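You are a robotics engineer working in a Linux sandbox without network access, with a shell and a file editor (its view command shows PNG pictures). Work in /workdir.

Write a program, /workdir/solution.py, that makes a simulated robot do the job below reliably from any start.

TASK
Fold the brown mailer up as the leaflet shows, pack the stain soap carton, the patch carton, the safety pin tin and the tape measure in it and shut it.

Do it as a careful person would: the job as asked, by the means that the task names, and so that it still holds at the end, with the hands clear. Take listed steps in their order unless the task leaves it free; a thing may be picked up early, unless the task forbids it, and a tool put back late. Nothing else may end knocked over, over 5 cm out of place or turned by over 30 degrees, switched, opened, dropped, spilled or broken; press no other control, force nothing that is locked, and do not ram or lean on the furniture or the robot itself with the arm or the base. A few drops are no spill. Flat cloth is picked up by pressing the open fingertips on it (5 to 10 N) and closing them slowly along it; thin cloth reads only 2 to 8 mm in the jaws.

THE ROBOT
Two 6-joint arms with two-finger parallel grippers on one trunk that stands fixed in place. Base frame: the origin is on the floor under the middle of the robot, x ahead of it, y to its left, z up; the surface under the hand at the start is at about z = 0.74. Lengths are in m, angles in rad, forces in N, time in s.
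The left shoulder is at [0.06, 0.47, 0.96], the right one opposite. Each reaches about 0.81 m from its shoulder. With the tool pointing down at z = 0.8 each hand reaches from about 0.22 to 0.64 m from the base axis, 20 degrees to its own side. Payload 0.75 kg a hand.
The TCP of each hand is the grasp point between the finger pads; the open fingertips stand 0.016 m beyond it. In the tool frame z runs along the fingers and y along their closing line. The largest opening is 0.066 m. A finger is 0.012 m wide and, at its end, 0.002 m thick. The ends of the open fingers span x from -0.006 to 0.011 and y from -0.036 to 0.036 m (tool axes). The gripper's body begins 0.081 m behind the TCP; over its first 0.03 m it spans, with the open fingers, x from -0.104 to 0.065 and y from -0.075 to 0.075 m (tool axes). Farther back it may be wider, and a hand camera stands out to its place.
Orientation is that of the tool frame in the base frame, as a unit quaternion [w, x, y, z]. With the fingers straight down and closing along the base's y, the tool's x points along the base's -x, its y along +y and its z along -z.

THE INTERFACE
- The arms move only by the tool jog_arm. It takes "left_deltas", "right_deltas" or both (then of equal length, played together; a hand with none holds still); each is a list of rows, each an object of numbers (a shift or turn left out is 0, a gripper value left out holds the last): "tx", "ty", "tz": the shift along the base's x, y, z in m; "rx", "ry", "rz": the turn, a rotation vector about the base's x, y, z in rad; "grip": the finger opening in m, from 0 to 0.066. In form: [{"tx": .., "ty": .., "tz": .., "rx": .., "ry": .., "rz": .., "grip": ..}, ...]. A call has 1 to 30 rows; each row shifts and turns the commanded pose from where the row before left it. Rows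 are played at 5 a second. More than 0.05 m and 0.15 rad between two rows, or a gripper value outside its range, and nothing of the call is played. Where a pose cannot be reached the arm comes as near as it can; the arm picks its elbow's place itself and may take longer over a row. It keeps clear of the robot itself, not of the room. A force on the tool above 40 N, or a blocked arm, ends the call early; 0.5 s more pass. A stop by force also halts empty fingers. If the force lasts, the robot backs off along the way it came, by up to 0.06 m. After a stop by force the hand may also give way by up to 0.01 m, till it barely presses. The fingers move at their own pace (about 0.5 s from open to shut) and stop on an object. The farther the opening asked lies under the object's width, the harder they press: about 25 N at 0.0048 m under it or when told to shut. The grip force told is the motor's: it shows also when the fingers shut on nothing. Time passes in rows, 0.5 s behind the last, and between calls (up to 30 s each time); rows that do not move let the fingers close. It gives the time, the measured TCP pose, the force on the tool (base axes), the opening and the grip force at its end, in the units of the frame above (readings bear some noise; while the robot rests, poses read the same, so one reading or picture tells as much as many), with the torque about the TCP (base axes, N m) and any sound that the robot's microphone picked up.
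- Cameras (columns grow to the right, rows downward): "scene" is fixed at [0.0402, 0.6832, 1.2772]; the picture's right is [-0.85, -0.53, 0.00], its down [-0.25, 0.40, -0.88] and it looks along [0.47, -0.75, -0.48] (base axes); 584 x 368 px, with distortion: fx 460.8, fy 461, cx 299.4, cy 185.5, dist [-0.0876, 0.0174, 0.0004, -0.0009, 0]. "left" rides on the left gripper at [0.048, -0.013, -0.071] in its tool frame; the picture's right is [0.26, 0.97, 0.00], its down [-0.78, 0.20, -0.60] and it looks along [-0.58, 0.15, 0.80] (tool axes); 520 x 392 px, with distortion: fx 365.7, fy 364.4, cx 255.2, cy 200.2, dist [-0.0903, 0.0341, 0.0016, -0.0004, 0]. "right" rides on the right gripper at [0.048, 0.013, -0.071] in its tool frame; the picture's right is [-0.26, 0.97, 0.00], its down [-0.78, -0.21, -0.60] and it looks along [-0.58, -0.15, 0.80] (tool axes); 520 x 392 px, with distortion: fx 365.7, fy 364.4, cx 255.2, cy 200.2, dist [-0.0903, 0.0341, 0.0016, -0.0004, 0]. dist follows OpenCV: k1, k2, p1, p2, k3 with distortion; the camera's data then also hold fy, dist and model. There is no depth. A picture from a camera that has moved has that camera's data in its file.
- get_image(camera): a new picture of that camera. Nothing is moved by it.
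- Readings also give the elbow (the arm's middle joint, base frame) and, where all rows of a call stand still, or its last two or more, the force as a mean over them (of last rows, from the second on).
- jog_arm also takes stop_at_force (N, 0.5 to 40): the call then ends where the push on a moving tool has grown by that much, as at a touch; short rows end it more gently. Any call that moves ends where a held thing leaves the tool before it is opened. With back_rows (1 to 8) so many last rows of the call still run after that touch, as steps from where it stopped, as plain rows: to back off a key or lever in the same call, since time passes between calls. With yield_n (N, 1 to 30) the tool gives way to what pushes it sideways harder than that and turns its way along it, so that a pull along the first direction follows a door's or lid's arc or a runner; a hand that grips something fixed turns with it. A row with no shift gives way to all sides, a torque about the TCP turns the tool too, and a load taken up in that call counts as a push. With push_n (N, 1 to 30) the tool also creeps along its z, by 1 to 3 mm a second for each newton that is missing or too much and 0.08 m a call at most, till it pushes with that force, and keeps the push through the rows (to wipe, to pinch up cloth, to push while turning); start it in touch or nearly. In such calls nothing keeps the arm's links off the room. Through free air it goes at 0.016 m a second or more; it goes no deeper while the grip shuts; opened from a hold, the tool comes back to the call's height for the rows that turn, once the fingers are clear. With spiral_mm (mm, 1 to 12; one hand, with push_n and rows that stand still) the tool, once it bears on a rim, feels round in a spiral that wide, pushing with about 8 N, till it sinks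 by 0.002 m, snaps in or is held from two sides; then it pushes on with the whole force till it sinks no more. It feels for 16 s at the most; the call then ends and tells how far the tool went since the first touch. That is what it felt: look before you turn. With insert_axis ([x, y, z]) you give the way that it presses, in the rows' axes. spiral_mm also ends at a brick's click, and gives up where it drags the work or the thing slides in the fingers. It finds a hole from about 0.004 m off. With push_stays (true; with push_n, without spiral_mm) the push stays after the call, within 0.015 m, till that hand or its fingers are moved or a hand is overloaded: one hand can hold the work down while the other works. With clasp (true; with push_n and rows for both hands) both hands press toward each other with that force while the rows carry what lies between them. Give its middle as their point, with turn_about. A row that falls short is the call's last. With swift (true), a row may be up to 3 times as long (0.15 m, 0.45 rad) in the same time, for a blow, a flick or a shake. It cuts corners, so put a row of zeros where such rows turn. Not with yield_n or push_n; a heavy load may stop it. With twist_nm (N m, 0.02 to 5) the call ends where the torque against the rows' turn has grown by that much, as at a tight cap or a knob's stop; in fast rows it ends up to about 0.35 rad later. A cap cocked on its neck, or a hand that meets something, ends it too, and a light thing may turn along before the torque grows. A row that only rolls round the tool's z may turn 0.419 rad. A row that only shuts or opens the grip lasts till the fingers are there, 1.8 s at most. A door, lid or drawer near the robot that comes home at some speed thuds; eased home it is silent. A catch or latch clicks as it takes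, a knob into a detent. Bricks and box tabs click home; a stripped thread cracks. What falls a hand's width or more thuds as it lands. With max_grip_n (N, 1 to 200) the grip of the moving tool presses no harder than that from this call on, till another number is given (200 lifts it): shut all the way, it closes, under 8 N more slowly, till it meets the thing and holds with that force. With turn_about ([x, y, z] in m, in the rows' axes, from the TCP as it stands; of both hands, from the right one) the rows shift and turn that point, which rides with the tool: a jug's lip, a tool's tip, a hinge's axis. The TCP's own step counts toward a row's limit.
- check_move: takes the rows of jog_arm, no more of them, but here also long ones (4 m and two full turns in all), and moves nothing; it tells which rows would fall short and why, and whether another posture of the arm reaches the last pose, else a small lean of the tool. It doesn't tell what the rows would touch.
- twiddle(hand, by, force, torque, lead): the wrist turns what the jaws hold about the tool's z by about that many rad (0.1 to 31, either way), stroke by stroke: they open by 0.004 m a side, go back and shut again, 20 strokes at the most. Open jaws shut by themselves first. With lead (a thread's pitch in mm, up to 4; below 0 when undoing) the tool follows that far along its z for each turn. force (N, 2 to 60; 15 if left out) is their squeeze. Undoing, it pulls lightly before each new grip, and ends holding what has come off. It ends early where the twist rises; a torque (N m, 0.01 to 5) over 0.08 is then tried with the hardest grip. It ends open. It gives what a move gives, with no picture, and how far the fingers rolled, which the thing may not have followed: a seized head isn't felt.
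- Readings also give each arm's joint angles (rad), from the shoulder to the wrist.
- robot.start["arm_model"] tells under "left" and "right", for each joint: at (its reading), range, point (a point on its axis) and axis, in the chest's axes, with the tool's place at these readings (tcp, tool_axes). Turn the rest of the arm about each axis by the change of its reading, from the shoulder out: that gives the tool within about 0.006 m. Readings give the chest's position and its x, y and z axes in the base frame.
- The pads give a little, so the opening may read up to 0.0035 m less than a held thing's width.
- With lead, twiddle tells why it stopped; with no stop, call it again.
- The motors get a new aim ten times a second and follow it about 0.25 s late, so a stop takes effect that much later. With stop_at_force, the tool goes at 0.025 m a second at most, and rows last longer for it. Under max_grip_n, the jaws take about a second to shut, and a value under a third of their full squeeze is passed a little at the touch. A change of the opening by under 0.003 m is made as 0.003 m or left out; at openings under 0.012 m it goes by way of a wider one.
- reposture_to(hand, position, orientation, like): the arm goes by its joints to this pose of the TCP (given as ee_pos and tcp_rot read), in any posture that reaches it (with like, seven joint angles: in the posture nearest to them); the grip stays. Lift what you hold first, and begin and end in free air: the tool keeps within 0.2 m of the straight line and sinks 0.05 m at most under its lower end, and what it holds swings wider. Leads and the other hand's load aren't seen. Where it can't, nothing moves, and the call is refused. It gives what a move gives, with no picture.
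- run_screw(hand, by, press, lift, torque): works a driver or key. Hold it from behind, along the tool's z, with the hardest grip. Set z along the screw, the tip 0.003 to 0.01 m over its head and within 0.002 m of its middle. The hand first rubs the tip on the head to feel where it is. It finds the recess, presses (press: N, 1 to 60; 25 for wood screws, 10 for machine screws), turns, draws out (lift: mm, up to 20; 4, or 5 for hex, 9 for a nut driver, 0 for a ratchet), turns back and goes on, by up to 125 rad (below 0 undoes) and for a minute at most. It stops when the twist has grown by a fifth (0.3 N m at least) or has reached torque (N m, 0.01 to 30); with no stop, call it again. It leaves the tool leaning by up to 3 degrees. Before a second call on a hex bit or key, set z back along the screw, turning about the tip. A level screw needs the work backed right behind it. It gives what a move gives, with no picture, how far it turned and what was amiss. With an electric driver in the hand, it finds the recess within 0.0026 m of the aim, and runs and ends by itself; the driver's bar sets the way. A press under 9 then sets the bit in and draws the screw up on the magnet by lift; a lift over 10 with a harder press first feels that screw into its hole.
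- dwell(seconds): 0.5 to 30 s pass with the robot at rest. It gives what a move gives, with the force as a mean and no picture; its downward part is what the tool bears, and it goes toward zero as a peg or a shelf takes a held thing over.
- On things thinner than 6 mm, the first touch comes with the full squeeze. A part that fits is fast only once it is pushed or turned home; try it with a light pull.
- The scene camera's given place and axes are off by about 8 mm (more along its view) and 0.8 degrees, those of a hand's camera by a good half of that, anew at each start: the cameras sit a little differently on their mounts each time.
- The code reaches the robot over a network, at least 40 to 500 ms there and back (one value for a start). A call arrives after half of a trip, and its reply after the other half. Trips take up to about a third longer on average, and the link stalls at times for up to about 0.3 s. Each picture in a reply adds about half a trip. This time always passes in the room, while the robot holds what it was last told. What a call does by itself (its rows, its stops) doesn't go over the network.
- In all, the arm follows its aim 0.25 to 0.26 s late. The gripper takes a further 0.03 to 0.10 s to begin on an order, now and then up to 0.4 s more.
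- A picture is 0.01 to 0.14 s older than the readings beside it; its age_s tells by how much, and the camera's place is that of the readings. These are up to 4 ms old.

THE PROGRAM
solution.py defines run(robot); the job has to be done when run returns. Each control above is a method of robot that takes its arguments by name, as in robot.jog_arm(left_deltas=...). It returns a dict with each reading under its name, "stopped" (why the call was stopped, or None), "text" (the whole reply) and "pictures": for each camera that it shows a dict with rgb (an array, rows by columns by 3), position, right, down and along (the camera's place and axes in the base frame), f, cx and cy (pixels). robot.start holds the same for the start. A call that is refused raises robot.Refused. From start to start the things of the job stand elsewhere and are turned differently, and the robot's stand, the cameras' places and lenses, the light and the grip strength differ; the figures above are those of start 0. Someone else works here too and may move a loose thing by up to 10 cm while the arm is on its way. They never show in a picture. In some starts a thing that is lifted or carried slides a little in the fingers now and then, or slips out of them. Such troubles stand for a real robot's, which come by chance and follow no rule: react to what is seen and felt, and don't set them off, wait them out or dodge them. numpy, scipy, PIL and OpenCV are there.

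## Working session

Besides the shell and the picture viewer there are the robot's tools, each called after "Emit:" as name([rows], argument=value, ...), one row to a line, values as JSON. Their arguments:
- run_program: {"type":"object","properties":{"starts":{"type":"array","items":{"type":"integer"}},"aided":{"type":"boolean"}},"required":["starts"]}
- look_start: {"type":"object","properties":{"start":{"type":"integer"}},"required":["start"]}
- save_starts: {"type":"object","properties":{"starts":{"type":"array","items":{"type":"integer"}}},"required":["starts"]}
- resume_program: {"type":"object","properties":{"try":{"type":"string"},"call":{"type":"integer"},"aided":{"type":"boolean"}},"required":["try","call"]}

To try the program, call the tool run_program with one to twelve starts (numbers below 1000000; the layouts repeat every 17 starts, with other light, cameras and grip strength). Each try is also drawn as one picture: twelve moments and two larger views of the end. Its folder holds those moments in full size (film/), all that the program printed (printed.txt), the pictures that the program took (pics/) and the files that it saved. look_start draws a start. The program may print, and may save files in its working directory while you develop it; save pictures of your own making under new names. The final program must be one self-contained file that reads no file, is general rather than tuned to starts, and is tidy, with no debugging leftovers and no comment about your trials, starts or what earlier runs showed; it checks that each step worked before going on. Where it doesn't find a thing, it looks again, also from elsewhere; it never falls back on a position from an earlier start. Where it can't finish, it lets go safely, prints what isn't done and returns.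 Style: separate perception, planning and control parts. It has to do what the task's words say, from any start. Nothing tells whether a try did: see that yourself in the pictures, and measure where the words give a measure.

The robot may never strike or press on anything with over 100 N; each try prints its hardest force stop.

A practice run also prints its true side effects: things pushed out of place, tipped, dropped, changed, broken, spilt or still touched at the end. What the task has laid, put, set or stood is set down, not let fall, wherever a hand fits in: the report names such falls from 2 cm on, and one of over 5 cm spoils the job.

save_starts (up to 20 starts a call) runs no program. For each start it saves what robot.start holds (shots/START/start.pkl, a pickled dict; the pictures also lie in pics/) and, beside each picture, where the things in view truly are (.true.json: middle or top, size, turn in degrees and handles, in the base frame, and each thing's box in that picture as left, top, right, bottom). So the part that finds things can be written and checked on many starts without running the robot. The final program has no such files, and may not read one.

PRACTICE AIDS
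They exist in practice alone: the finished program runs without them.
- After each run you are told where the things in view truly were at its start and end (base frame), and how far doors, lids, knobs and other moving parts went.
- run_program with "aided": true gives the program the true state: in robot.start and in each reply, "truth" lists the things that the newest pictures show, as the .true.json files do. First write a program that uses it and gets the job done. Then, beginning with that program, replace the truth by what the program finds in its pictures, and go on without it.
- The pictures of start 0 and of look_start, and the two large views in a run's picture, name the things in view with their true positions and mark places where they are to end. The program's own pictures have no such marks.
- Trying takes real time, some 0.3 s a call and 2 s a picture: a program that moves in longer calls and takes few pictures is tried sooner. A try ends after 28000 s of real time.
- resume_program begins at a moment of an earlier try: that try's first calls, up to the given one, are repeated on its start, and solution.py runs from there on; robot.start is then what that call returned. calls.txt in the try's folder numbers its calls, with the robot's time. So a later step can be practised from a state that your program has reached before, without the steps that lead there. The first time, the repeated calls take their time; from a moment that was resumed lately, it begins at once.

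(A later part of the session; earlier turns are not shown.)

```bash
cd /workdir && cat src/d_skills.py; cat dev/rig.py
```

```text
from c_control import *


# =====================================================================================================
# Planning, first part: skills that are told in the mailer's frame.
# =====================================================================================================

# Camera place (x, y, height), the spot on the blank that it looks at (u, v), and the heading of the picture's down.
CALIBRATION_VIEWS = {
    "left": [(340, 70, 240, 20, 60, 0), (310, 180, 170, 20, 0, -90), (280, 350, 300, 40, -60, -105), (330, 100, 230, 100, 60, -135),
             (240, 100, 290, 80, -20, -150), (430, 140, 220, 40, 60, -120), (510, 80, 210, 180, -120, -120),
             (290, 310, 190, 140, 40, 60), (270, 40, 210, 20, -100, 0), (510, 230, 320, 160, 100, 90), (460, 30, 230, 40, 100, 105)],
    "right": [(390, -210, 260, 180, -80, -15), (330, -360, 210, 120, -100, 105), (260, -340, 260, 140, 0, 120),
              (260, -370, 230, 100, 0, 75), (270, -550, 190, 120, 20, -60), (280, -310, 270, 20, 80, -90),
              (510, -210, 320, 180, 80, -90), (500, -240, 240, 40, 80, -105), (470, -540, 180, 60, 100, -180),
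              (270, -550, 280, 0, -40, -150), (280, -490, 350, 140, 40, -165)],
}


class Skills:
    def __init__(self, robot):
        self.hands = Hands(robot)
        self.eyes = Eyes(robot, self.hands.arms)
        self.mailer, self.doubts, self.holds = Mailer(310, -170, 0), np.ones(3 + len(CREASES)), {}
        self.at_work = ()

    def move(self, aims, **options):
        return self.hands.move(aims, **options)

    # ----- looking

    @staticmethod
    def viewpoint(hand, place, target, down=None):
        """The aim that puts a hand's camera at a place, looking at a target."""
        offset, slant = camera_mount(hand)
        axes = tool_axes(target - place, heading(bearing(target - place) if down is None else down)) @ slant.T
        return Aim(place - axes @ offset, axes, grip=OPEN, by_joints=True)

    def park(self, hand, away=400):
        return self.viewpoint(hand, self.mailer.origin + (-40, SIDE[hand] * away, 300), self.mailer.at(20, SIDE[hand] * 40, 20))

    def calibrate(self):
        """Finds the flat blank, and learns from many pictures of it where the arms and cameras really are."""
        self.eyes.forget_calibration()
        views = [self.eyes.view(camera, (10, 1 if camera == "scene" else 3)) for camera in CAMERAS]
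        self.mailer = search_table(views, Mailer(310, -170, 0), 210, 45)
        sightings = {hand: [] for hand in HANDS}
        for pair in zip(*CALIBRATION_VIEWS.values()):
            aims = {hand: self.viewpoint(hand, np.array([x, y, TABLE + z]), self.mailer.at(u, v), down)
                    for hand, (x, y, z, u, v, down) in zip(HANDS, pair)}
            aims = {hand: [aim] for hand, aim in aims.items() if self.hands[hand].reaches(aim)}
            if aims:
                self.move(aims, free=aims)
            for hand in aims:
                sightings[hand].append(self.eyes.sighting(hand, self.mailer))
        self.move({hand: [self.park(hand)] for hand in HANDS}, free=HANDS)
        blank = self.eyes.calibrate(sightings, self.mailer)
        if blank is None:
            raise Trouble("the flat mailer was not seen often enough")
        self.mailer = blank
        if self.look() < 0.7 or np.abs(self.mailer.state[:3] - blank.state[:3]).max() > 5:
            raise Trouble("the mailer did not stay where it was measured")

    def expect(self, folds, doubt=8):
        self.mailer = self.mailer.but(folds)
        for name in folds:
            self.doubts[3 + CREASES.index(name)] = doubt

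    def look(self, drift=3, lost=False):
        """Brings the mailer's state up to date, and gives the share of its outline that agrees. It may have drifted
        by some mm, or somebody may have moved it, but the creases that are being worked on must be about as expected."""
        views = [self.eyes.view(camera, (2.5, 0.8) if camera in self.holds else (1.5, 0.2) if camera == "scene" else (0.7, 0.2)) for camera in CAMERAS]
        doubts = np.hypot(self.doubts, np.r_[drift, drift, drift / 2, np.full(len(CREASES), 1.0)])
        expected = self.mailer.folds
        self.mailer, self.doubts, (_, share) = track_mailer(views, self.mailer, doubts, self.at_work, lost)
        for name in () if lost else self.at_work:
            self.check(name, expected[name] - 25, expected[name] + 25)
        return share

    def check(self, crease, least, most=180):
        if not least <= self.mailer.folds[crease] <= most:
            raise Trouble(f"the crease of the {crease} part stands at {self.mailer.folds[crease]:.0f} degrees")

    def check_pinch(self, hand):
        if not self.hands[hand].pinches():
            raise Trouble(f"the {hand} fingers do not hold the card")

    def approach(self, hand, way):
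        """Goes a way that ends short of the mailer, and again if a look from there shows the mailer elsewhere."""
        for _ in range(3):
            aims = way()
            self.move({hand: aims}, free=[hand])
            self.look()
            if np.linalg.norm(way()[-1].place - aims[-1].place) < 12:
                return

    # ----- poses

    def tool(self, lean, toward, closing=None):
        """Tool axes that point down, leaning toward a heading in the mailer's frame."""
        yaw = self.mailer.yaw
        closing = toward + 90 if closing is None else closing
        return tool_axes(sin(lean) * heading(yaw + toward) - cos(lean) * UP, heading(yaw + closing))

    def in_reach(self, hand, aims):
        """The first of the aims at which the arm is not stretched out, or else the last."""
        for aim in aims:
            if self.hands[hand].stretch(aim) < 582 and self.hands[hand].reaches(aim):
                break
        return aim

    def rise(self, hand, height, grip=None):
        """The aim straight above the hand, with its fingertips at a height over the table."""
        place, axes = self.hands[hand].pose(self.hands[hand].goal)
        place = place + axes @ fingertip()
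        return Aim(np.r_[place[:2], max(place[2], TABLE + height)], axes, fingertip(), grip)

    def over(self, hand, u, v, w):
        return Aim(self.mailer.at(u, v, w), self.tool(0, 0), fingertip(), by_joints=True)

    # ----- holding the mailer down

    def hold_way(self, hand, u, v, toward, lean=0, opening=50, over=60, closing=None, w=CARD):
        """The way to a spot just over the place where two fingertips are to hold the mailer down."""
        place = self.mailer.at(u, v, w)
        axes = self.in_reach(hand, (Aim(place, self.tool(more, toward, closing), fingertip()) for more in range(lean + 1, 60, 2))).axes
        self.holds[hand] = place, axes
        return [Aim(place - over / -axes[2, 2] * axes[:, 2], axes, fingertip(), opening, by_joints=True),
                Aim(place + 14 * UP, axes, fingertip(), pace=30)]

    def pressing(self, hand, force=15, push=np.zeros(3), pace=8):
        place, axes = self.holds[hand]
        return Aim(place, axes, fingertip(), push=push - force * UP, pace=pace)

    def press_way(self, hand, force=18):
        return [self.pressing(hand, 0), self.pressing(hand, force)]

    def hold(self, hand, *where, force=18, **how):
        if hand not in self.holds:
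            self.move({hand: self.hold_way(hand, *where, **how) + self.press_way(hand, force)})

    def unhold_way(self, hand, height=60):
        if hand not in self.holds:
            return []
        place, axes = self.holds.pop(hand)
        return [Aim(place + 10 * UP, axes, fingertip(), pace=10), Aim(place - height / -axes[2, 2] * axes[:, 2], axes, fingertip())]

    def let_go(self):
        """From wherever they are, the hands open, draw back along their fingers, rise and park; one that holds the mailer down goes last."""
        for hand in sorted(HANDS, key=lambda hand: self.holds.pop(hand, None) is not None):
            arm = self.hands[hand]
            place, axes = arm.pose()
            loose = Aim(place + 8 * UP, axes, pace=8)
            for way in (lambda: [Grip(min(arm.opening + 14, OPEN)), loose], lambda: [loose.drawn_back(70 * (place[2] < TABLE + 200), False)],
                        lambda: [self.rise(hand, 200)], lambda: [self.park(hand)]):
                with contextlib.suppress(Trouble):
                    self.move({hand: way()}, free=[hand], max_grip_n=200)

    def drag(self, u, v, x, y, yaw):
        """The right fingertips press on the mailer and slide it towards a new place."""
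        self.move({"right": self.hold_way("right", u, v, 45, opening=OPEN, closing=90) + self.press_way("right", 8)})
        (place, axes), start = self.holds["right"], self.mailer
        self.mailer = Mailer(x, y, yaw, start.folds)
        self.holds["right"] = self.mailer.at(u, v, CARD), self.mailer.axes @ start.axes.T @ axes
        self.move({"right": [self.pressing("right", 8, 4 * unit(self.holds["right"][0] - place), 15), self.pressing("right", 8)]})
        self.move({"right": self.unhold_way("right", 100)}, free=["right"])
        self.look(25)

    # ----- getting a flat flap off the table

    def pry_aim(self, panel, edge, side, span, finger, tilt, opening, grip=None, up=0, force=0, heel=None, **how):
        out = self.mailer.along(0, side)
        heel = self.mailer.on(panel, *edge, CARD) - span * out if heel is None else heel
        axes = turn(cross(out, UP) * tilt * DEG) @ tool_axes(-UP, finger * out)
        return Aim(heel + up * UP, axes, fingertip(opening, -finger), grip, -force * UP, **how)

    def pry(self, panel, edge, span):
        """Gets a flat side flap off the table. Its crease keeps it there afterwards."""
        dip, gap = 0.0, 3.0
        for _ in range(5):
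            if self.mailer.folds[panel] > 11:
                return
            step, hover = self.pry_once(panel, edge, span, gap, dip)
            if step < CARD / 2:
                gap += 2.5
            else:
                dip += 0.5 if hover > 0.5 else -0.5
        self.check(panel, 11)

    def pry_once(self, panel, edge, span, gap, dip, angle=45, force=14):
        """One right fingertip (the heel) presses at the flap's crease, the other (the toe) feels for the table and
        squeezes the flap's edge, and the hand tilts. Gives the step down to the table and the toe's height over it."""
        arm, side, wide = self.hands["right"], np.sign(edge[1]), min(span + gap, OPEN)
        span, heel = wide - gap, None

        def aim(*where, **how):
            return self.pry_aim(panel, edge, side, span, side, *where, heel=heel, **how)

        self.expect({panel: 0}, 2)
        self.approach("right", lambda: [aim(1, wide, wide, 75, by_joints=True)])
        self.move({"right": [aim(1, wide, up=10, pace=30), aim(1, wide, pace=6), aim(1, wide, force=force)]}, max_grip_n=8)
        heel = arm.where(fingertip(wide, -side))
        self.move({"right": [Aim(heel + self.mailer.along(0, side * wide, -CARD), aim(-6, wide).axes, fingertip(wide, side),
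                                 push=-force * UP, twist=0.06, leaning=True)]})
        table = arm.where(fingertip(wide, side))[2]
        step = heel[2] - table
        level = -dip - step / wide / DEG
        self.move({"right": [aim(level, wide, force=force, twist=0.04, leaning=True), aim(level, wide, force=force, leaning=True),
                             aim(level, span - 1, span - 16, force=force, leaning=True)]}, wait=0.8)
        caught = arm.opening
        heel, hover = arm.where(fingertip(caught, -side)), arm.where(fingertip(caught, side))[2] - table
        self.move({"right": [aim(2, caught, force=force, twist=0.04, leaning=True), aim(angle, caught, force=force, twist=0.11)]}, wait=0.2)
        held = arm.opening > span - 12
        self.move({"right": [aim(0.6 * angle, caught, force=3), aim(0.6 * angle, OPEN, OPEN, 1), Grip(OPEN)]})
        self.move({"right": [aim(0.6 * angle, OPEN, up=8), aim(0.6 * angle, OPEN, up=60)]}, free=["right"], max_grip_n=200)
        self.expect({panel: 0.55 * (angle - 9.5) * held})
        self.look(5)
        return step, hover
import sys; sys.path[:0]=['/workdir/src','/workdir/dev']
from view import *
import copy,traceback,json,time
import d_skills,b_perception
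TP=np.load('/workdir/dev/true_poses.npy')*[1e3,1e3,1/DEG]
BOARDS=[(415,190),(315,290),(365,240),(315,190),(365,140),(365,140),(365,140),(315,140),(415,190),(315,190),(365,90),(365,140),(315,190),(315,290),(365,140),(315,190),(365,140)]
OFFS={'stain soap carton':(-62,42),'patch carton':(60,-42),'safety pin tin':(-62,-42),'tape measure':(62,42)}
def layout_goods(n): return {k:(np.r_[np.add(BOARDS[n],o),748.],0.) for k,o in OFFS.items()}
def item_pts(name,place,yaw):
    l,w,h=GOODS[name]; return place+np.array([(a*l/2,b*w/2,h) for a in np.linspace(-1,1,9) for b in np.linspace(-1,1,7) if 'carton' in name or a*a+b*b<=1.05])@turn(UP*yaw*DEG).T
class Dry:
    def __init__(s,n=0): s.n=n; s.start=pickle.load(open(f'/workdir/shots/{n}/start.pkl','rb')); s.time=0
    def jog_arm(s,**k):
        s.time+=0.9+0.2*max(len(v) for n,v in k.items() if 'deltas' in n); r={'text':'click','stopped':None,'time':s.time}
        for h,a in s.job.hands.arms.items():
            p,R=a.chain.pose(a.goal); q=a.goal; x,y,z,w=Rotation.from_matrix(R).as_quat(); g=[w_['grip'] for w_ in k.get(h+'_deltas',[]) if 'grip' in w_]
            r.update({h+'_ee_pos':p/1e3,h+'_tcp_rot':[w,x,y,z],h+'_joint angles':[q[0],q[1],0,*q[2:]],h+'_wrist_force':-a.push,h+'_opening':0.047 if k.get('max_grip_n')==7 else max(g[-1],0.002*(s.job.rig.where()!='get_behind_')) if g else a.opening/1e3,h+'_grasp_force':7,h+'_moment':[0,0,0]})
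        return r
    def get_image(s,camera): s.time+=0.3; return {'pictures':s.start['pictures']}
TRACE={h:[] for h in HANDS}
_rows_to=Arm.rows_to
def rows_to(a,place,axes,grip):
    r=_rows_to(a,place,axes,grip)
    if grip is not None: a.asked=grip
    TRACE[a.hand]+=[(*a.pose(a.goal),max(getattr(a,'asked',66),3))]*len(r); return r
def swept(m,job,k,n0):
    n=max(len(v) for q,v in k.items() if 'deltas' in q); worst={}; T={}
    for h in HANDS: T[h]=TRACE[h][:n]; del TRACE[h][:n]
    bx_,by_=BOARDS[n0]; foot=bx_+315
    X={'goods':np.vstack([item_pts(g,v.place,v.yaw) for g,v in job.goods.items() if g not in job.packed]+[[(0,0,0)]]),'leaflet':np.array([(foot+0.45*z,y,740+z) for z in range(0,260,10) for y in range(-400,200,15)])}
    for i in range(n):
        poses={h:T[h][min(i,len(T[h])-1)] if T[h] else (*job.hands[h].pose(),job.hands[h].opening) for h in HANDS}
        for c,d in clearance(m,poses,4,X).items():
            if 'fing' in c and d>-3 and c.split('~')[1] not in('beam','hand','leaflet'): continue
            if c not in worst or d<worst[c][0]: worst[c]=(d,i)
    return ' '.join(f'{c}:{d:.0f}@{i}' for c,(d,i) in worst.items())
def pack_pic(p): return dict(p,rgb=cv2.imencode('.png',p['rgb'],[cv2.IMWRITE_PNG_COMPRESSION,1])[1])
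def unpack_pic(p): return dict(p,rgb=cv2.imdecode(p['rgb'],1))
class Rig:
    """logging proxy for the robot"""
    def __init__(s,robot):
        s.robot=robot; s.start=pickle.load(open('/workdir/shots/0/start.pkl','rb'))|robot.start; s.start['pictures']=pickle.load(open('/workdir/shots/0/start.pkl','rb'))['pictures']|s.start.get('pictures',{}); s.Refused=getattr(robot,'Refused',Exception); s.log=[{}]; s.raw=s.true=None; s.marks={}; s.dry=isinstance(robot,Dry); s.shown=None; s.time=0; s.items={}; s.gauge=None; s.out=open('/dev/null' if s.dry else 'trace.txt','w'); s.seen=set(); s.job=None
    def say(s,*a): print(*a,file=sys.stdout if s.dry else s.out,flush=True)
    def bind(s,job,run=None,mark=None):
        s.job=job
        if s.dry: s.robot.job=job
        if run:
            s.log=load(run); s.marks=s.log[0]['marks']; n,state,(s.raw,s.gauge,s.items)=s.marks[mark]; s.log=[{k:v for k,v in e.items() if k!='picture'} for e in s.log[:n+1]]
            for k,v in copy.deepcopy(state).items():
                if k=='arms':
                    for h,a in v.items(): job.hands[h].__dict__.update(a)
                elif k=='eyes': job.eyes.__dict__.update(v)
                else: setattr(job,k,v)
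        s.take(s.start)
    def mine(s,p): return p if s.gauge is None else s.gauge[1].at(*s.gauge[0].local(p))
    def take(s,r):
        if 'truth' in r:
            s.raw=true_mailer(r['truth'],s.raw)
            if s.raw: s.seen|=s.raw.listed
            for t in r['truth']:
                if 'mailer' not in t['name']: s.items[t['name']]=t
        if s.raw: s.true=Mailer(*s.mine(s.raw.origin)[:2],s.raw.yaw+(s.gauge[1].yaw-s.gauge[0].yaw if s.gauge else 0),s.raw.folds); s.true.tilt=s.raw.tilt
    def goods(s): return {n:(s.mine(np.array(t['centre'])*1e3-UP*t['size'][2]*500),(t['yaw']+(s.gauge[1].yaw-s.gauge[0].yaw)+45)%90-45) for n,t in s.items.items() if n in GOODS and 'centre' in t}
    def mark(s,name):
        j=s.job; state={k:v for k,v in j.__dict__.items() if k not in('hands','eyes','rig') and not callable(v)}; state['arms']={h:a.__dict__ for h,a in j.hands.arms.items()}
        state['eyes']={k:v for k,v in j.eyes.__dict__.items() if k not in('arms','robot','report') and not callable(v)}
        s.marks[name]=(len(s.log)-1,copy.deepcopy(state),(s.raw,s.gauge,dict(s.items))); s.say(f'== {name}: call {len(s.log)-1} t={s.time:.0f}',mstr(j.mailer))
    def where(s): return [f.name for f in traceback.extract_stack() if f.filename.split('/')[-1] in('d_skills.py','e_steps.py','solution.py') and f.name not in('move','look','approach','see_goods','hold','attempt','work')][-1][:11]
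    def jog_arm(s,**k):
        j=s.job; sweep=swept(j.mailer,j,k,s.robot.n) if s.dry else ''
        r=s.robot.jog_arm(**k); s.take(r); s.time=r["time"]; m=j.mailer; out=[]
        for a in j.hands.arms.values(): a.read(r)
        s.log.append(dict(mailer=copy.deepcopy(s.true or m),poses={h:(*a.pose(),a.opening) for h,a in j.hands.arms.items()},time=r['time'],text=r['text'],cmd={h:(a.command,a.goal.copy(),a.q.copy()) for h,a in j.hands.arms.items()}))
        full=max(len(v) for q,v in k.items() if 'deltas' in q)==30
        for h,a in j.hands.arms.items():
            if h+'_deltas' in k or (h in j.holds and np.linalg.norm(a.pose()[0]-a.pose(a.goal)[0])>7):
                p,R=a.pose(); g=a.pose(a.goal)[0]; f=lambda v:','.join('%.0f'%x for x in v)
                out.append(f'{h[0].upper()} {f(m.local(p+R@fingertip()))}'+('' if s.dry else ('' if full else f' e{f((p-g)@m.axes)}')+f' F{f(a.force@m.axes)}')+f' o{a.opening:.0f}'+(f' g{a.squeeze:.0f}' if 1<a.squeeze<20 else ''))
        snd=[l for l in r['text'].split('\n') if 'heard' in l]
        if sweep or not s.dry: s.say(len(s.log)-1,s.where(),' | '.join(out),sweep,*snd,(r['stopped'] or '')[:110])
        return r
    def get_image(s,camera):
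        r=s.robot.get_image(camera=camera); s.take(r); j=s.job
        s.log.append(dict({k:v for k,v in s.log[-1].items() if k in('poses','mailer','cmd')},picture=None if s.dry else pack_pic(r['pictures'][camera]),camera=camera,where=s.where(),arms={h:(a.q.copy(),a.opening) for h,a in j.hands.arms.items()},holds=list(j.holds),goods=s.goods() if s.gauge else None))
        if s.true: s.log[-1]['mailer']=copy.deepcopy(s.true)
        return r
    def save(s):
        s.log[0]={'marks':s.marks}; pickle.dump(s.log,open('/tmp/dry.pkl' if s.dry else 'log.pkl','wb'))
def dstr(m,true,seen,lim=(1.5,0.8,2.5)):
    d=m.state-true.state; s=('d%.0f,%.0f,%.1f '%tuple(d[:3]) if np.abs(d[:2]).max()>lim[0] or abs(d[2])>lim[1] else '')
    return s+' '.join(f'd{short(k)}={x:.0f}' for k,x in zip(CREASES,d[3:]) if k in seen and abs(x)>lim[2])
def rigged(robot,Job,run=None,mark=None,until=None,crutch=False,script=None):
    rig=Rig(robot); job=Job(rig); rig.bind(job,run,mark); job.rig=rig; track=b_perception.track_mailer
    def tracked(views,prior,doubts,*more):
        if rig.dry: return prior,doubts/2,(500,1.)
        m,d,ag=track(views,prior,doubts,*more); seen,rig.seen=rig.seen,set(); e=rig.log[-1]; e.update(look=(prior,doubts,m,d,ag,seen)); note=''
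        if rig.true:
            note=dstr(m,rig.true,seen)
            if crutch and dstr(m,rig.true,seen,(3,1.5,6)):
                note+=' CRUTCH'; m=Mailer(*rig.true.state[:3],m.folds|{k:rig.true.folds[k] for k in seen})
        rig.say(len(rig.log)-1,'  look',mstr(m,old=rig.shown),'[%d %.2f]'%ag,note); rig.shown=m
        return m,d,ag
    d_skills.track_mailer=tracked
    see=job.see_goods
    def see_goods(names,*a,**k):
        if rig.dry: return {n:job.goods.get(n) or Good(n,*layout_goods(robot.n)[n]) for n in names}
        r=see(names,*a,**k); T=rig.goods() if rig.gauge else {}
        rig.say(len(rig.log)-1,'  goods',*[n[:3]+(':-' if n not in r else ':%.0f,%.0f,%.0f'%tuple(r[n].place)+(' d%.0f,%.0f,%.0f'%tuple(r[n].place-T[n][0]) if n in T and np.abs(r[n].place-T[n][0]).max()>3 else '')) for n in names]); return r
    job.see_goods=see_goods
    if rig.dry:
        once=job.pry_once; job.pry_once=lambda p,*a:(once(p,*a),job.expect({p:20}))[0]
        Arm.rows_to=rows_to; job.eyes.sighting=lambda *a:None; job.eyes.calibrate=lambda *a:Mailer(*TP[robot.n]); job.eyes.view=lambda *a:None; d_skills.search_table=lambda *a:Mailer(*TP[robot.n])
    try:
        def name(f): return getattr(f,'__name__',None) or 'pack_'+f.args[0].split()[0]
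        steps=job.steps(); names=[name(f) for _,f,_ in steps]; mark={'pack':'pack_stain'}.get(mark,mark); attempt=job.attempt
        job.steps=lambda:steps[names.index(mark)+1 if mark else 0:names.index(until)+1 if until else None]
        def attempted(what,f,creases):
            ok=attempt(what,f,creases)
            if ok and name(f)=='calibrate' and rig.raw:
                t=TP[np.argmin(np.abs(TP-rig.raw.state[:3]).sum(1))]; t=t if np.abs(t-rig.raw.state[:3]).max()<2 else rig.raw.state[:3]
                rig.gauge=Mailer(*t),copy.deepcopy(job.mailer); rig.take({}); rig.say('gauge',job.mailer.state[:3]-t)
            if ok: rig.mark(name(f))
            return ok
        job.attempt=attempted; clear=job.stand_clear
        job.stand_clear=lambda:(rig.say(len(rig.log)-1,'TROUBLE',sys.exc_info()[1]),clear())
        if script: script(job,rig)
        else: job.work()
        print('done')
    except Exception: print('call',len(rig.log)-1,rig.where() if False else '',traceback.format_exc()[-(1500 if rig.dry else 300):])
    finally: rig.save()
def at_call(job,rig,run,n):
    """state as at call n of a run (after a mark was loaded)"""
    L=load(run); rig.log=[{k:v for k,v in e.items() if k!='picture'} for e in L[:n+1]]
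    lk=[e['look'] for e in L[:n+1] if 'look' in e][-1]; job.mailer,job.doubts=copy.deepcopy(lk[2]),lk[3].copy()
    for h,(c,g,q) in L[n]['cmd'].items():
        a=job.hands[h]; a.command,a.goal,a.q=c,g.copy(),q.copy(); a.opening=L[n]['poses'][h][2]; a.slip[:]=0; a.push=np.zeros(3)
    rig.raw=None; rig.take(rig.start)
```

```bash
cd /workdir && sed -n 1,340p src/e_steps.py
```

```text
from d_skills import *


# =====================================================================================================
# Planning, second part: the steps of the job.
# =====================================================================================================

WING_EDGE = (210, -147)
# For each good: its place in the mailer (u, v), and how far the hand tilts away from a side wall and leans away from the lid.
SLOTS = {"patch carton": (6, 52, -6, 18), "tape measure": (32, -56, 17, 24), "safety pin tin": (-24, -56, 17, 4), "stain soap carton": (4, -5, 0, 8)}


class Job(Skills):
    """Each step can be begun again, with empty hands, from whatever state it was left in."""

    def __init__(self, robot):
        super().__init__(robot)
        self.goods, self.packed, self.carried, self.dropped, self.grasp_yaw = {}, {}, None, None, 0
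        self.board_edge, self.lane, self.latched = None, None, set()

    # ----- the goods' whereabouts

    def see_goods(self, names, level=BOARD, near=False):
        """Those of the named goods that the left camera finds, or at least shows where they were."""
        view = self.eyes.view("left", (1, 0.3))
        found = {name: find_good(view, name, level, near) for name in names}
        known = {name: good for name, good in self.goods.items() if name in names and shows(view, good)}
        return known | {name: good for name, good in found.items() if good}

    def search_goods(self, names, middle):
        """Looks from one place after the other, round about a middle, until the named goods are found."""
        missing = set(names)
        for dx, dy in ((0, 0), (0, -110), (90, 70), (-60, 70), (90, -110), (0, 170), (-60, -110), (0, -220)):
            target = np.array([max(middle[0] + dx, 260), middle[1] + dy, TABLE])
            aim = self.in_reach("left", (self.viewpoint("left", target + (-70, aside, 355), target, -aside / 2) for aside in range(0, 200, 30)))
            if self.hands["left"].reaches(aim):
                self.move({"left": [aim]}, free=["left"])
                found = self.see_goods(missing)
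                self.goods |= found
                missing -= set(found)
            if not missing:
                return
        raise Trouble(f"the {' and the '.join(missing)} could not be found")

    def survey(self):
        self.search_goods(GOODS, self.mailer.origin + (70, 350, 0))
        self.board_edge = min(good.place[1] for good in self.goods.values()) - 43
        self.lane = min(-200, self.board_edge - 250)

    # ----- back and front wall

    def wing_pinch(self, back, wing, away=0, grip=None, tilt=0, lid=None, **how):
        """The right hand's aim with the right wing between its fingers, for given folds of the back wall and
        the wing, and with the base tilted about the front crease."""
        state = self.mailer.but({"back": back, "lid": min(back, 8) if lid is None else lid, "right wing": wing})
        axes, pivot, swing = state.frames()["right wing"][0], state.at(-WALL_U, 0), turn(state.along(0, -tilt * DEG))
        place = pivot + swing @ (state.on("right wing", 210, -129 - away) - pivot)
        return Aim(place, swing @ tool_axes(axes[:, 1], -axes[:, 2]), fingertip(), grip, **how)

    def bring_wing_in_reach(self):
        for _ in range(4):
            if self.hands["right"].stretch(self.pry_aim("right wing", WING_EDGE, -1, 56, -1, 45, 54)) < 588:
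                return
            x, y = self.mailer.origin[:2]
            self.drag(70, -10, np.clip(x, 250, 320), max(y - 110, self.lane - 20), -4)

    def take_wing(self):
        def aim(*how, **more):
            folds = self.mailer.folds
            return self.wing_pinch(*((0, 42) if flat else (folds["back"], folds["right wing"])), *how, lid=0 if flat else folds["lid"], **more)
        if self.hands["right"].pinches():
            return
        flat = self.mailer.folds["back"] < 15
        if flat:
            self.bring_wing_in_reach()
            self.pry("right wing", WING_EDGE, 57)
        self.approach("right", lambda: [self.rise("right", 110), aim(45, 56, by_joints=True)])
        self.move({"right": [aim(16), aim(pace=10), Grip(0)]}, max_grip_n=200)
        self.check_pinch("right")

    def raise_lid(self):
        """With the wing in its fingers, the right hand brings the blank into the lane and lifts the lid."""
        self.take_wing()
        if self.mailer.folds["back"] < 25:
            self.mailer = Mailer(max(self.mailer.origin[0], 295), self.lane, 0, self.mailer.folds)
            self.move({"right": [self.wing_pinch(0, 42)]}, pace=20)
            self.expect({"back": 0, "right wing": 42})
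            self.look(6)
            self.hold("left", -10, 60, -70)
            self.move({"right": [self.wing_pinch(*folds) for folds in ((10, 36), (25, 28), (40, 20), (60, 10), (82, 0))]}, pace=30, wait=1)
            self.move({"right": [self.wing_pinch(62, 5), self.wing_pinch(40, 10, lid=3)]}, pace=30)
            self.move({"left": self.unhold_way("left")}, free=["left"])
        self.mailer = Mailer(388, self.lane, 0, self.mailer.folds)
        self.move({"right": [self.wing_pinch(40, 10, lid=3)]}, pace=20)
        self.expect({"back": 40, "lid": 3, "right wing": 10}, 5)
        self.look(6)
        self.check_pinch("right")

    def crease_front_wall(self):
        """The left hand holds the front wall down, and the right one tilts all the rest."""
        if not self.hands["right"].pinches():
            self.raise_lid()
        self.hold("left", -105, 40, -90, opening=20)
        self.move({"right": [self.wing_pinch(42, 10 - tilt / 5, tilt=tilt, lid=5) for tilt in (10, 20, 30, 40, 52)]}, pace=30, wait=1)
        self.move({"right": [self.wing_pinch(40, 10 - tilt / 5, tilt=tilt, lid=3) for tilt in (40, 26)]}, pace=30)
        self.move({"left": self.unhold_way("left", 90)}, free=["left"])
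        self.move({"right": [self.wing_pinch(38, 10 - tilt / 5, tilt=tilt, lid=2) for tilt in (13, 0)]}, pace=30)
        self.expect({"front": 20, "back": 38}, 6)
        self.look(5)
        self.check("front", 10)

    def overfold_back_wall(self):
        """Card springs back, so each wall is first folded far beyond its place."""
        self.take_wing()
        self.hold("left", -30, 160, -90, 45, 36, 90)
        self.move({"right": [self.wing_pinch(back, 10 - (back - 40) / 4.5) for back in np.linspace(50, 150, 8)]}, pace=30, wait=4.6)
        self.move({"right": [self.wing_pinch(back, -8, lid=lid) for back, lid in ((135, 5), (120, 2), (105, -4), (92, -15))]}, pace=30, wait=0.4)
        self.move({"right": [self.wing_pinch(88, -8, lid=-5), Grip(40), self.wing_pinch(88, -8, 60, lid=-5)]}, pace=30, free=["right"])
        self.move({"left": self.unhold_way("left", 80) + [self.park("left")], "right": [self.over("right", -35, -200, 100)]}, free=HANDS)
        self.expect({"back": 84, "lid": -2, "right wing": 0}, 7)
        self.look(5)
        self.check("back", 72)

    def pry_side_walls(self):
        self.pry("right inner", (-36, -234.2), 63)
        self.move({"right": [self.over("right", -45, -100, 100), self.over("right", -45, 100, 100)]})
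        self.pry("left inner", (-36, 234.2), 63)

    def hold_base(self, hand):
        """A hand holds the mailer down between its front and back wall."""
        if hand == "left":
            self.hold("left", 33, 84, -66, 34, 26, 70)
        elif hand not in self.holds:
            self.move({"right": [self.rise("right", 170)]})
            self.hold("right", -16, -40, 90, 0, 36, 130, 0)

    def overfold_front_wall(self):
        def aim(fold, reach, lean, opening, forward=0, up=0, **how):
            axes = self.tool(lean, 0, 0)
            edge = self.mailer.but({"front": fold}).on("front", -WALL_U - reach, -28, 0)
            return Aim(edge + self.mailer.along(forward, 0, up), axes, fingertip(opening, -1), opening, **how)

        def on_edge(fold, forward, **how):
            return aim(fold, WALL_HEIGHT, 10, 58, forward + 2.5, -15, **how)
        self.move({"right": [self.over("right", -60, -28, 90)]})
        self.approach("right", lambda: [aim(self.mailer.folds["front"], WALL_HEIGHT, 10, 58, -10, 50, by_joints=True)])
        start, push = self.mailer.folds["front"], self.mailer.along(3, 0, 0)
        self.move({"right": [on_edge(start, -9)]}, free=["right"])
        self.hold_base("left")
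        self.move({"right": [on_edge(max(fold, start), 1, pace=10, push=push) for fold in (0, 35, 50)] + [on_edge(max(70, start), 1, push=push)]
                   + [aim(fold, 50, 10, opening, push=push) for fold, opening in ((90, 58), (110, 58), (142, 40))]}, pace=16, wait=2.6)
        self.move({"right": [aim(120, 56, 10, 40), aim(100, 62, 10, 40, up=10), aim(90, 62, 10, 40, -10, 35)]}, pace=20, free=["right"])
        self.move({"right": [self.rise("right", 130)]}, free=["right"])
        self.expect({"front": 76}, 10)
        self.look()
        self.check("front", 62)

    # ----- ears and side walls

    def fold_ears(self, hand):
        """Closed fingers sweep each ear far round. The right hand rolls about its fingers where its wrist would meet its stop."""
        s, rolls = SIDE[hand], (0, -12, -24, -36) if hand == "right" else (0,)
        self.move({hand: [Aim(self.mailer.at(-30, s * 230, 110), self.tool(40, -s * 90), fingertip(), 0, by_joints=True)]}, free=[hand])
        self.look()
        for wall, end in (("back", 1), ("front", -1)):
            ear = f"{hand} {wall} ear"
            if self.mailer.folds[ear] > 70:
                continue

            def aim(fold, off=0, up=0, force=0, reach=42, **how):
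                axes, origin = self.mailer.but({ear: fold}).frames()[ear]
                place = origin + axes @ (end * (WALL_U + 22), s * (EAR_V + reach), -2 - off)
                toward = -s * (90 - end * np.interp(fold, (0, 100, 160), (-6, -6, 16)))
                return self.in_reach(hand, (Aim(place + up * UP, self.tool(51 + more / 2, toward + s * more, toward + s * more + 90 + roll), fingertip(), 0,
                                                force * axes[:, 2], **how) for more in range(16) for roll in rolls))
            self.move({hand: [aim(0, 20, 6).drawn_back(90), aim(0, 20, 6)]}, free=[hand])
            self.move({hand: [aim(fold, force=1.5) for fold in (0, 20, 40, 60, 75, 90, 110, 125, 140, 160)]}, pace=15, wait=2)
            self.move({hand: [aim(125, 4), aim(95, 8), aim(90, 30, 25), aim(90, 75, 85)]}, pace=30, free=[hand])
            self.expect({ear: 84})
            self.expect({wall: self.mailer.folds[wall] - 3}, 5)
            self.look()

    def fold_right_ears(self):
        """The right side wall is also creased now, while the left hand has a firm hold on the base."""
        self.hold_base("left")
        self.fold_ears("right")
        self.lift_side_wall("right")
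        self.move({"right": [self.under_side_wall("right", 88, 52, 3)]}, wait=1.5)
        self.move({"right": [self.under_side_wall("right", fold, 50, 0) for fold in (70, 50, 36)]
                   + [self.under_side_wall("right", 36, 50, 0).drawn_back(95, False)]}, pace=25, free=["right"])
        self.expect({"right outer": 48})
        self.look()

    def fold_left_ears(self):
        self.hold_base("right")
        self.move({"left": self.unhold_way("left", 90)}, free=["left"])
        self.fold_ears("left")

    def draw_ears(self, depth, last, force):
        """The left fingers lie across the top edges of the left ears, press and close, which draws both walls upright."""
        def aim(opening, w, force=0, **how):
            return Aim(self.mailer.at(0, EAR_V - depth, w), self.tool(68, -90), (8, 0, 16), opening, -force * UP, **how)
        stroke = [(opening, np.interp(opening, (4, 30, OPEN), (45, 53, 63))) for opening in np.linspace(60, last, round((OPEN - last) / 6))]
        self.move({"left": [aim(OPEN, 85).drawn_back(70 * (self.mailer.local(self.hands["left"].where(fingertip()))[1] > EAR_V)),
                            aim(OPEN, 85), aim(OPEN, 74, pace=15)]}, free=["left"])
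        self.move({"left": [aim(OPEN, 64, pace=6), aim(OPEN, 63, force)] + [aim(*stage, force) for stage in stroke]}, wait=1, max_grip_n=200)
        self.holds["left"] = self.mailer.at(0, EAR_V - depth, stroke[-1][1]), self.tool(68, -90)

    def square_walls(self):
        """A long stroke renews the walls' creases, and a short one brings the walls upright and holds them."""
        self.hold_base("right")
        if self.mailer.folds["front"] + self.mailer.folds["back"] < 146:
            self.draw_ears(38, 12, 14)
            self.let_go_of_ears(0)
        self.draw_ears(28, 46, 15)
        self.move({"right": self.unhold_way("right", 150)}, free=["right"])
        self.expect({"front": 88, "back": 89}, 3)

    def at_side(self, hand, inward, w, lean=0, opening=0, grip=None, finger=1, **how):
        """An aim at the hand's side wall: the inner (1) or outer (-1) finger's tip, inward of that wall's crease.
        The hand leans away from the lid, and the inner finger keeps off the front wall."""
        s, (u, slant) = SIDE[hand], (-22, 19) if finger == 1 else (-32, 15)
        axes = turn(self.mailer.along(0, -slant * DEG)) @ self.tool(lean, -s * 90, 90)
        return Aim(self.mailer.at(u, s * (OUTER_V - inward), w), axes, fingertip(opening, -s * finger), opening if grip is None else grip, **how)

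    def on_inner_wall(self, hand, top, inner, reach, lean, spread, force=0, finger=1):
        """A fingertip on the inner wall. The outer finger pushes with the hand opened by spread; where the inner
        finger pushes, the outer one stays outside the wall by spread."""
        swing = top + inner
        inward = 6.8 * sin(top) + reach * sin(swing) - 2 * cos(swing)
        w = 64.5 + 6.8 * cos(top) + reach * cos(swing) + 2 * sin(swing)
        push = self.mailer.along(0, -SIDE[hand] * force * cos(swing), -force * sin(swing))
        opening = min((inward + 2 + spread) / cos(lean), OPEN) if finger == 1 else spread
        return self.at_side(hand, inward, w, lean, opening, finger=finger, push=push)

    def under_side_wall(self, hand, fold, lean, force):
        push = self.mailer.along(0, -SIDE[hand] * force * sin(fold), force * cos(fold))
        return self.at_side(hand, -57 * cos(fold) - 2 * sin(fold), 1.5 + 57 * sin(fold) - 2 * cos(fold), lean, OPEN, finger=-1, push=push)

    def scoop_side_wall(self, hand):
        """The outer finger's pad gets under the flap's edge, lifts it, and goes on in under the outer wall."""
        def aim(inward, w, lean, **how):
            return self.at_side(hand, inward, w, lean, OPEN, finger=-1, **how)

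        def edge():
            _, v, w = self.mailer.local(self.mailer.on(f"{hand} inner", -32, SIDE[hand] * 234.2, 0))
            return OUTER_V - abs(v), w
        self.approach(hand, lambda: [self.rise(hand, 90), aim(edge()[0] - 8, 3, 36).drawn_back(70)])
        self.move({hand: [aim(edge()[0] - 8, 3, 36)]}, free=[hand])
        touch = edge()[0] + 0.72 * (edge()[1] - 3)
        self.move({hand: [aim(touch + 2, 3, 36, pace=10), aim(touch + 10, 14, 39), aim(touch + 22, 20, 43), aim(-80, 14, 46), aim(-62, 8, 48)]
                   + [self.under_side_wall(hand, *stage) for stage in ((10, 48, 2), (20, 48, 4), (35, 48, 4), (50, 50, 3), (70, 50, 3), (88, 52, 3))]},
                  pace=14, max_grip_n=200)

    def raise_side_wall(self, hand):
        """Pushes a side wall upright that is half way up already."""
        def before():
            return self.under_side_wall(hand, self.mailer.folds[f"{hand} outer"] - 12, 50, 0)
        self.approach(hand, lambda: [self.rise(hand, 150), before().drawn_back(100)])
        self.move({hand: [before()]}, free=[hand])
        self.move({hand: [self.under_side_wall(hand, *stage) for stage in ((self.mailer.folds[f"{hand} outer"], 50, 0), (70, 50, 2), (88, 52, 3))]}, pace=12)

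    def lift_side_wall(self, hand):
        (self.scoop_side_wall if self.mailer.folds[f"{hand} outer"] < 25 else self.raise_side_wall)(hand)
        self.expect({f"{hand} outer": 85, f"{hand} front ear": 89, f"{hand} back ear": 89}, 5)
        self.expect({name: self.mailer.folds[name] for name in (f"{hand} top", f"{hand} inner")}, 4)
        self.look()

    def get_behind_flap(self, hand):
        """The outer fingertip pushes the flap's edge inward, so that the inner finger can come down outside it."""
        for swing in (28, 40, 52):
            way = [self.at_side(hand, -6, 74, 60, OPEN, finger=-1), self.at_side(hand, -3, 94, 68, OPEN, finger=-1),
                   self.on_inner_wall(hand, 3, 20, 26, 70, OPEN, 2, -1), self.on_inner_wall(hand, 8, swing, 26, 72, OPEN, 2.5, -1)]
            way += [self.on_inner_wall(hand, 8, swing, 26, 72, opening, 2.5, -1) for opening in (50, 34, 18, 0)]
            self.move({hand: way + [Grip(0)]}, pace=20)
            if not self.hands[hand].pinches():
                return
            self.move({hand: [Grip(OPEN)]})
        raise Trouble(f"the {hand} flap stays between the fingers")

    def roll_side_wall(self, hand):
        """The inner fingertip pushes close to the creases, so that the wall's top strip folds first, and then turns
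        the inner wall down. The outer finger stays behind the wall."""
        def aim(*where, **how):
            return self.at_side(hand, *where, **how)

        top_strip = (0, 25, 14, 44, 16, 1.5), (12, 27, 14, 42, 14, 4), (25, 28, 14, 39, 12, 4), (45, 30, 14, 35, 8, 4), (65, 32, 14, 28, 5, 4), (85, 35, 15, 20, 3, 4)
        inner_wall = (85, 50, 25, 14, 2, 3), (85, 62, 36, 7, 2, 3), (85, 70, 46, 2, 2, 3)
        if self.mailer.folds[f"{hand} top"] + self.mailer.folds[f"{hand} inner"] < 65:
            self.get_behind_flap(hand)
            self.move({hand: [aim(-8, 94, 60), aim(-24, 86, 50), aim(-10, 85, 46)]}, pace=20)
            self.expect({f"{hand} outer": 80, f"{hand} inner": max(self.mailer.folds[f"{hand} inner"], 22)})
            self.look()
        else:
            self.move({hand: [aim(-4, 55, lean, opening, finger=-1) for lean, opening in ((48, 54), (44, 42), (40, 32))]}, pace=20)
            top_strip = top_strip[3:]
        self.move({hand: [self.on_inner_wall(hand, *stage) for stage in top_strip]}, pace=20, wait=1)
        self.move({hand: [self.on_inner_wall(hand, *stage) for stage in inner_wall] + [aim(30, 10, 0, 33, pace=6, push=-2 * UP)]}, pace=10, twist=0.1, wait=0.2)
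        self.expect({f"{hand} outer": 89, f"{hand} top": 94, f"{hand} inner": 62}, 3)
        self.look()
        self.latch_side_wall(hand)

    def latch_side_wall(self, hand):
        """A low pinch draws the inner wall's foot over the floor to its slots. Lighter fingers that slide down pull the tabs in."""
        def pinch(w, force=0, **how):
            return self.at_side(hand, 8.3, w, 0, 10, 0, push=-force * UP, **how)

        way = [self.at_side(hand, opening - 1.5, w, -2, opening) for opening, w in ((27, 11), (22, 12), (17, 13), (13, 14))]
        heard = self.move({hand: way + [pinch(14), Grip(0)]} | ({"left": [self.on_ears(0, 2, 7)]} if "left" in self.holds else {}), max_grip_n=200)
        self.expect({f"{hand} outer": 89.6, f"{hand} top": 72, f"{hand} inner": 108, "front": 89, "back": 89}, 1)
        self.look()
        for attempt, (grip, force) in enumerate(((8, 19), (8, 19), (11, 25), (14, 30))):
            if attempt and "click" not in heard:
                heard += self.move({hand: [self.at_side(hand, 13, 10, 0, 16), self.at_side(hand, 13, 20, 0, 16, pace=6), pinch(20), Grip(0)]}, max_grip_n=200)
            if "click" not in heard:
                heard += self.move({hand: [pinch(14), pinch(13, force - 3), pinch(7, force, pace=3)]}, max_grip_n=grip)
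                heard += self.move({hand: [pinch(10)]})
        if "click" not in heard:
            self.expect({f"{hand} outer": 50, f"{hand} top": 47, f"{hand} inner": 60})
            raise Trouble(f"the {hand} wall's tabs did not click")
        self.latched.add(hand)
        self.expect({f"{hand} top": 81, f"{hand} inner": 99}, 0.5)

    def on_ears(self, inward, up, force=0, **how):
        place, axes = self.holds["left"]
        return Aim(place + self.mailer.along(0, -inward, up), axes, (8, 0, 16), push=-force * UP, **how)

    def let_go_of_ears(self, away):
        way = [self.on_ears(6, 0, 8, pace=5), self.on_ears(6, 14, pace=7), self.on_ears(6, TABLE + 90 - self.holds["left"][0][2]).drawn_back(away, False)]
        del self.holds["left"]
        self.move({"left": way}, free=["left"])

    def slide_to(self, x, y, others=lambda: {}):
        """The right hand, pinching its side wall, slides the mailer to a new place."""
        self.take_wall()
        self.mailer = Mailer(x, y, 0, self.mailer.folds)
        self.move({"right": [self.at_side("right", 8.3, 12, 0, 10, 0)]} | others(), pace=20, max_grip_n=200)
        self.look(4)

    def take_wall(self):
```

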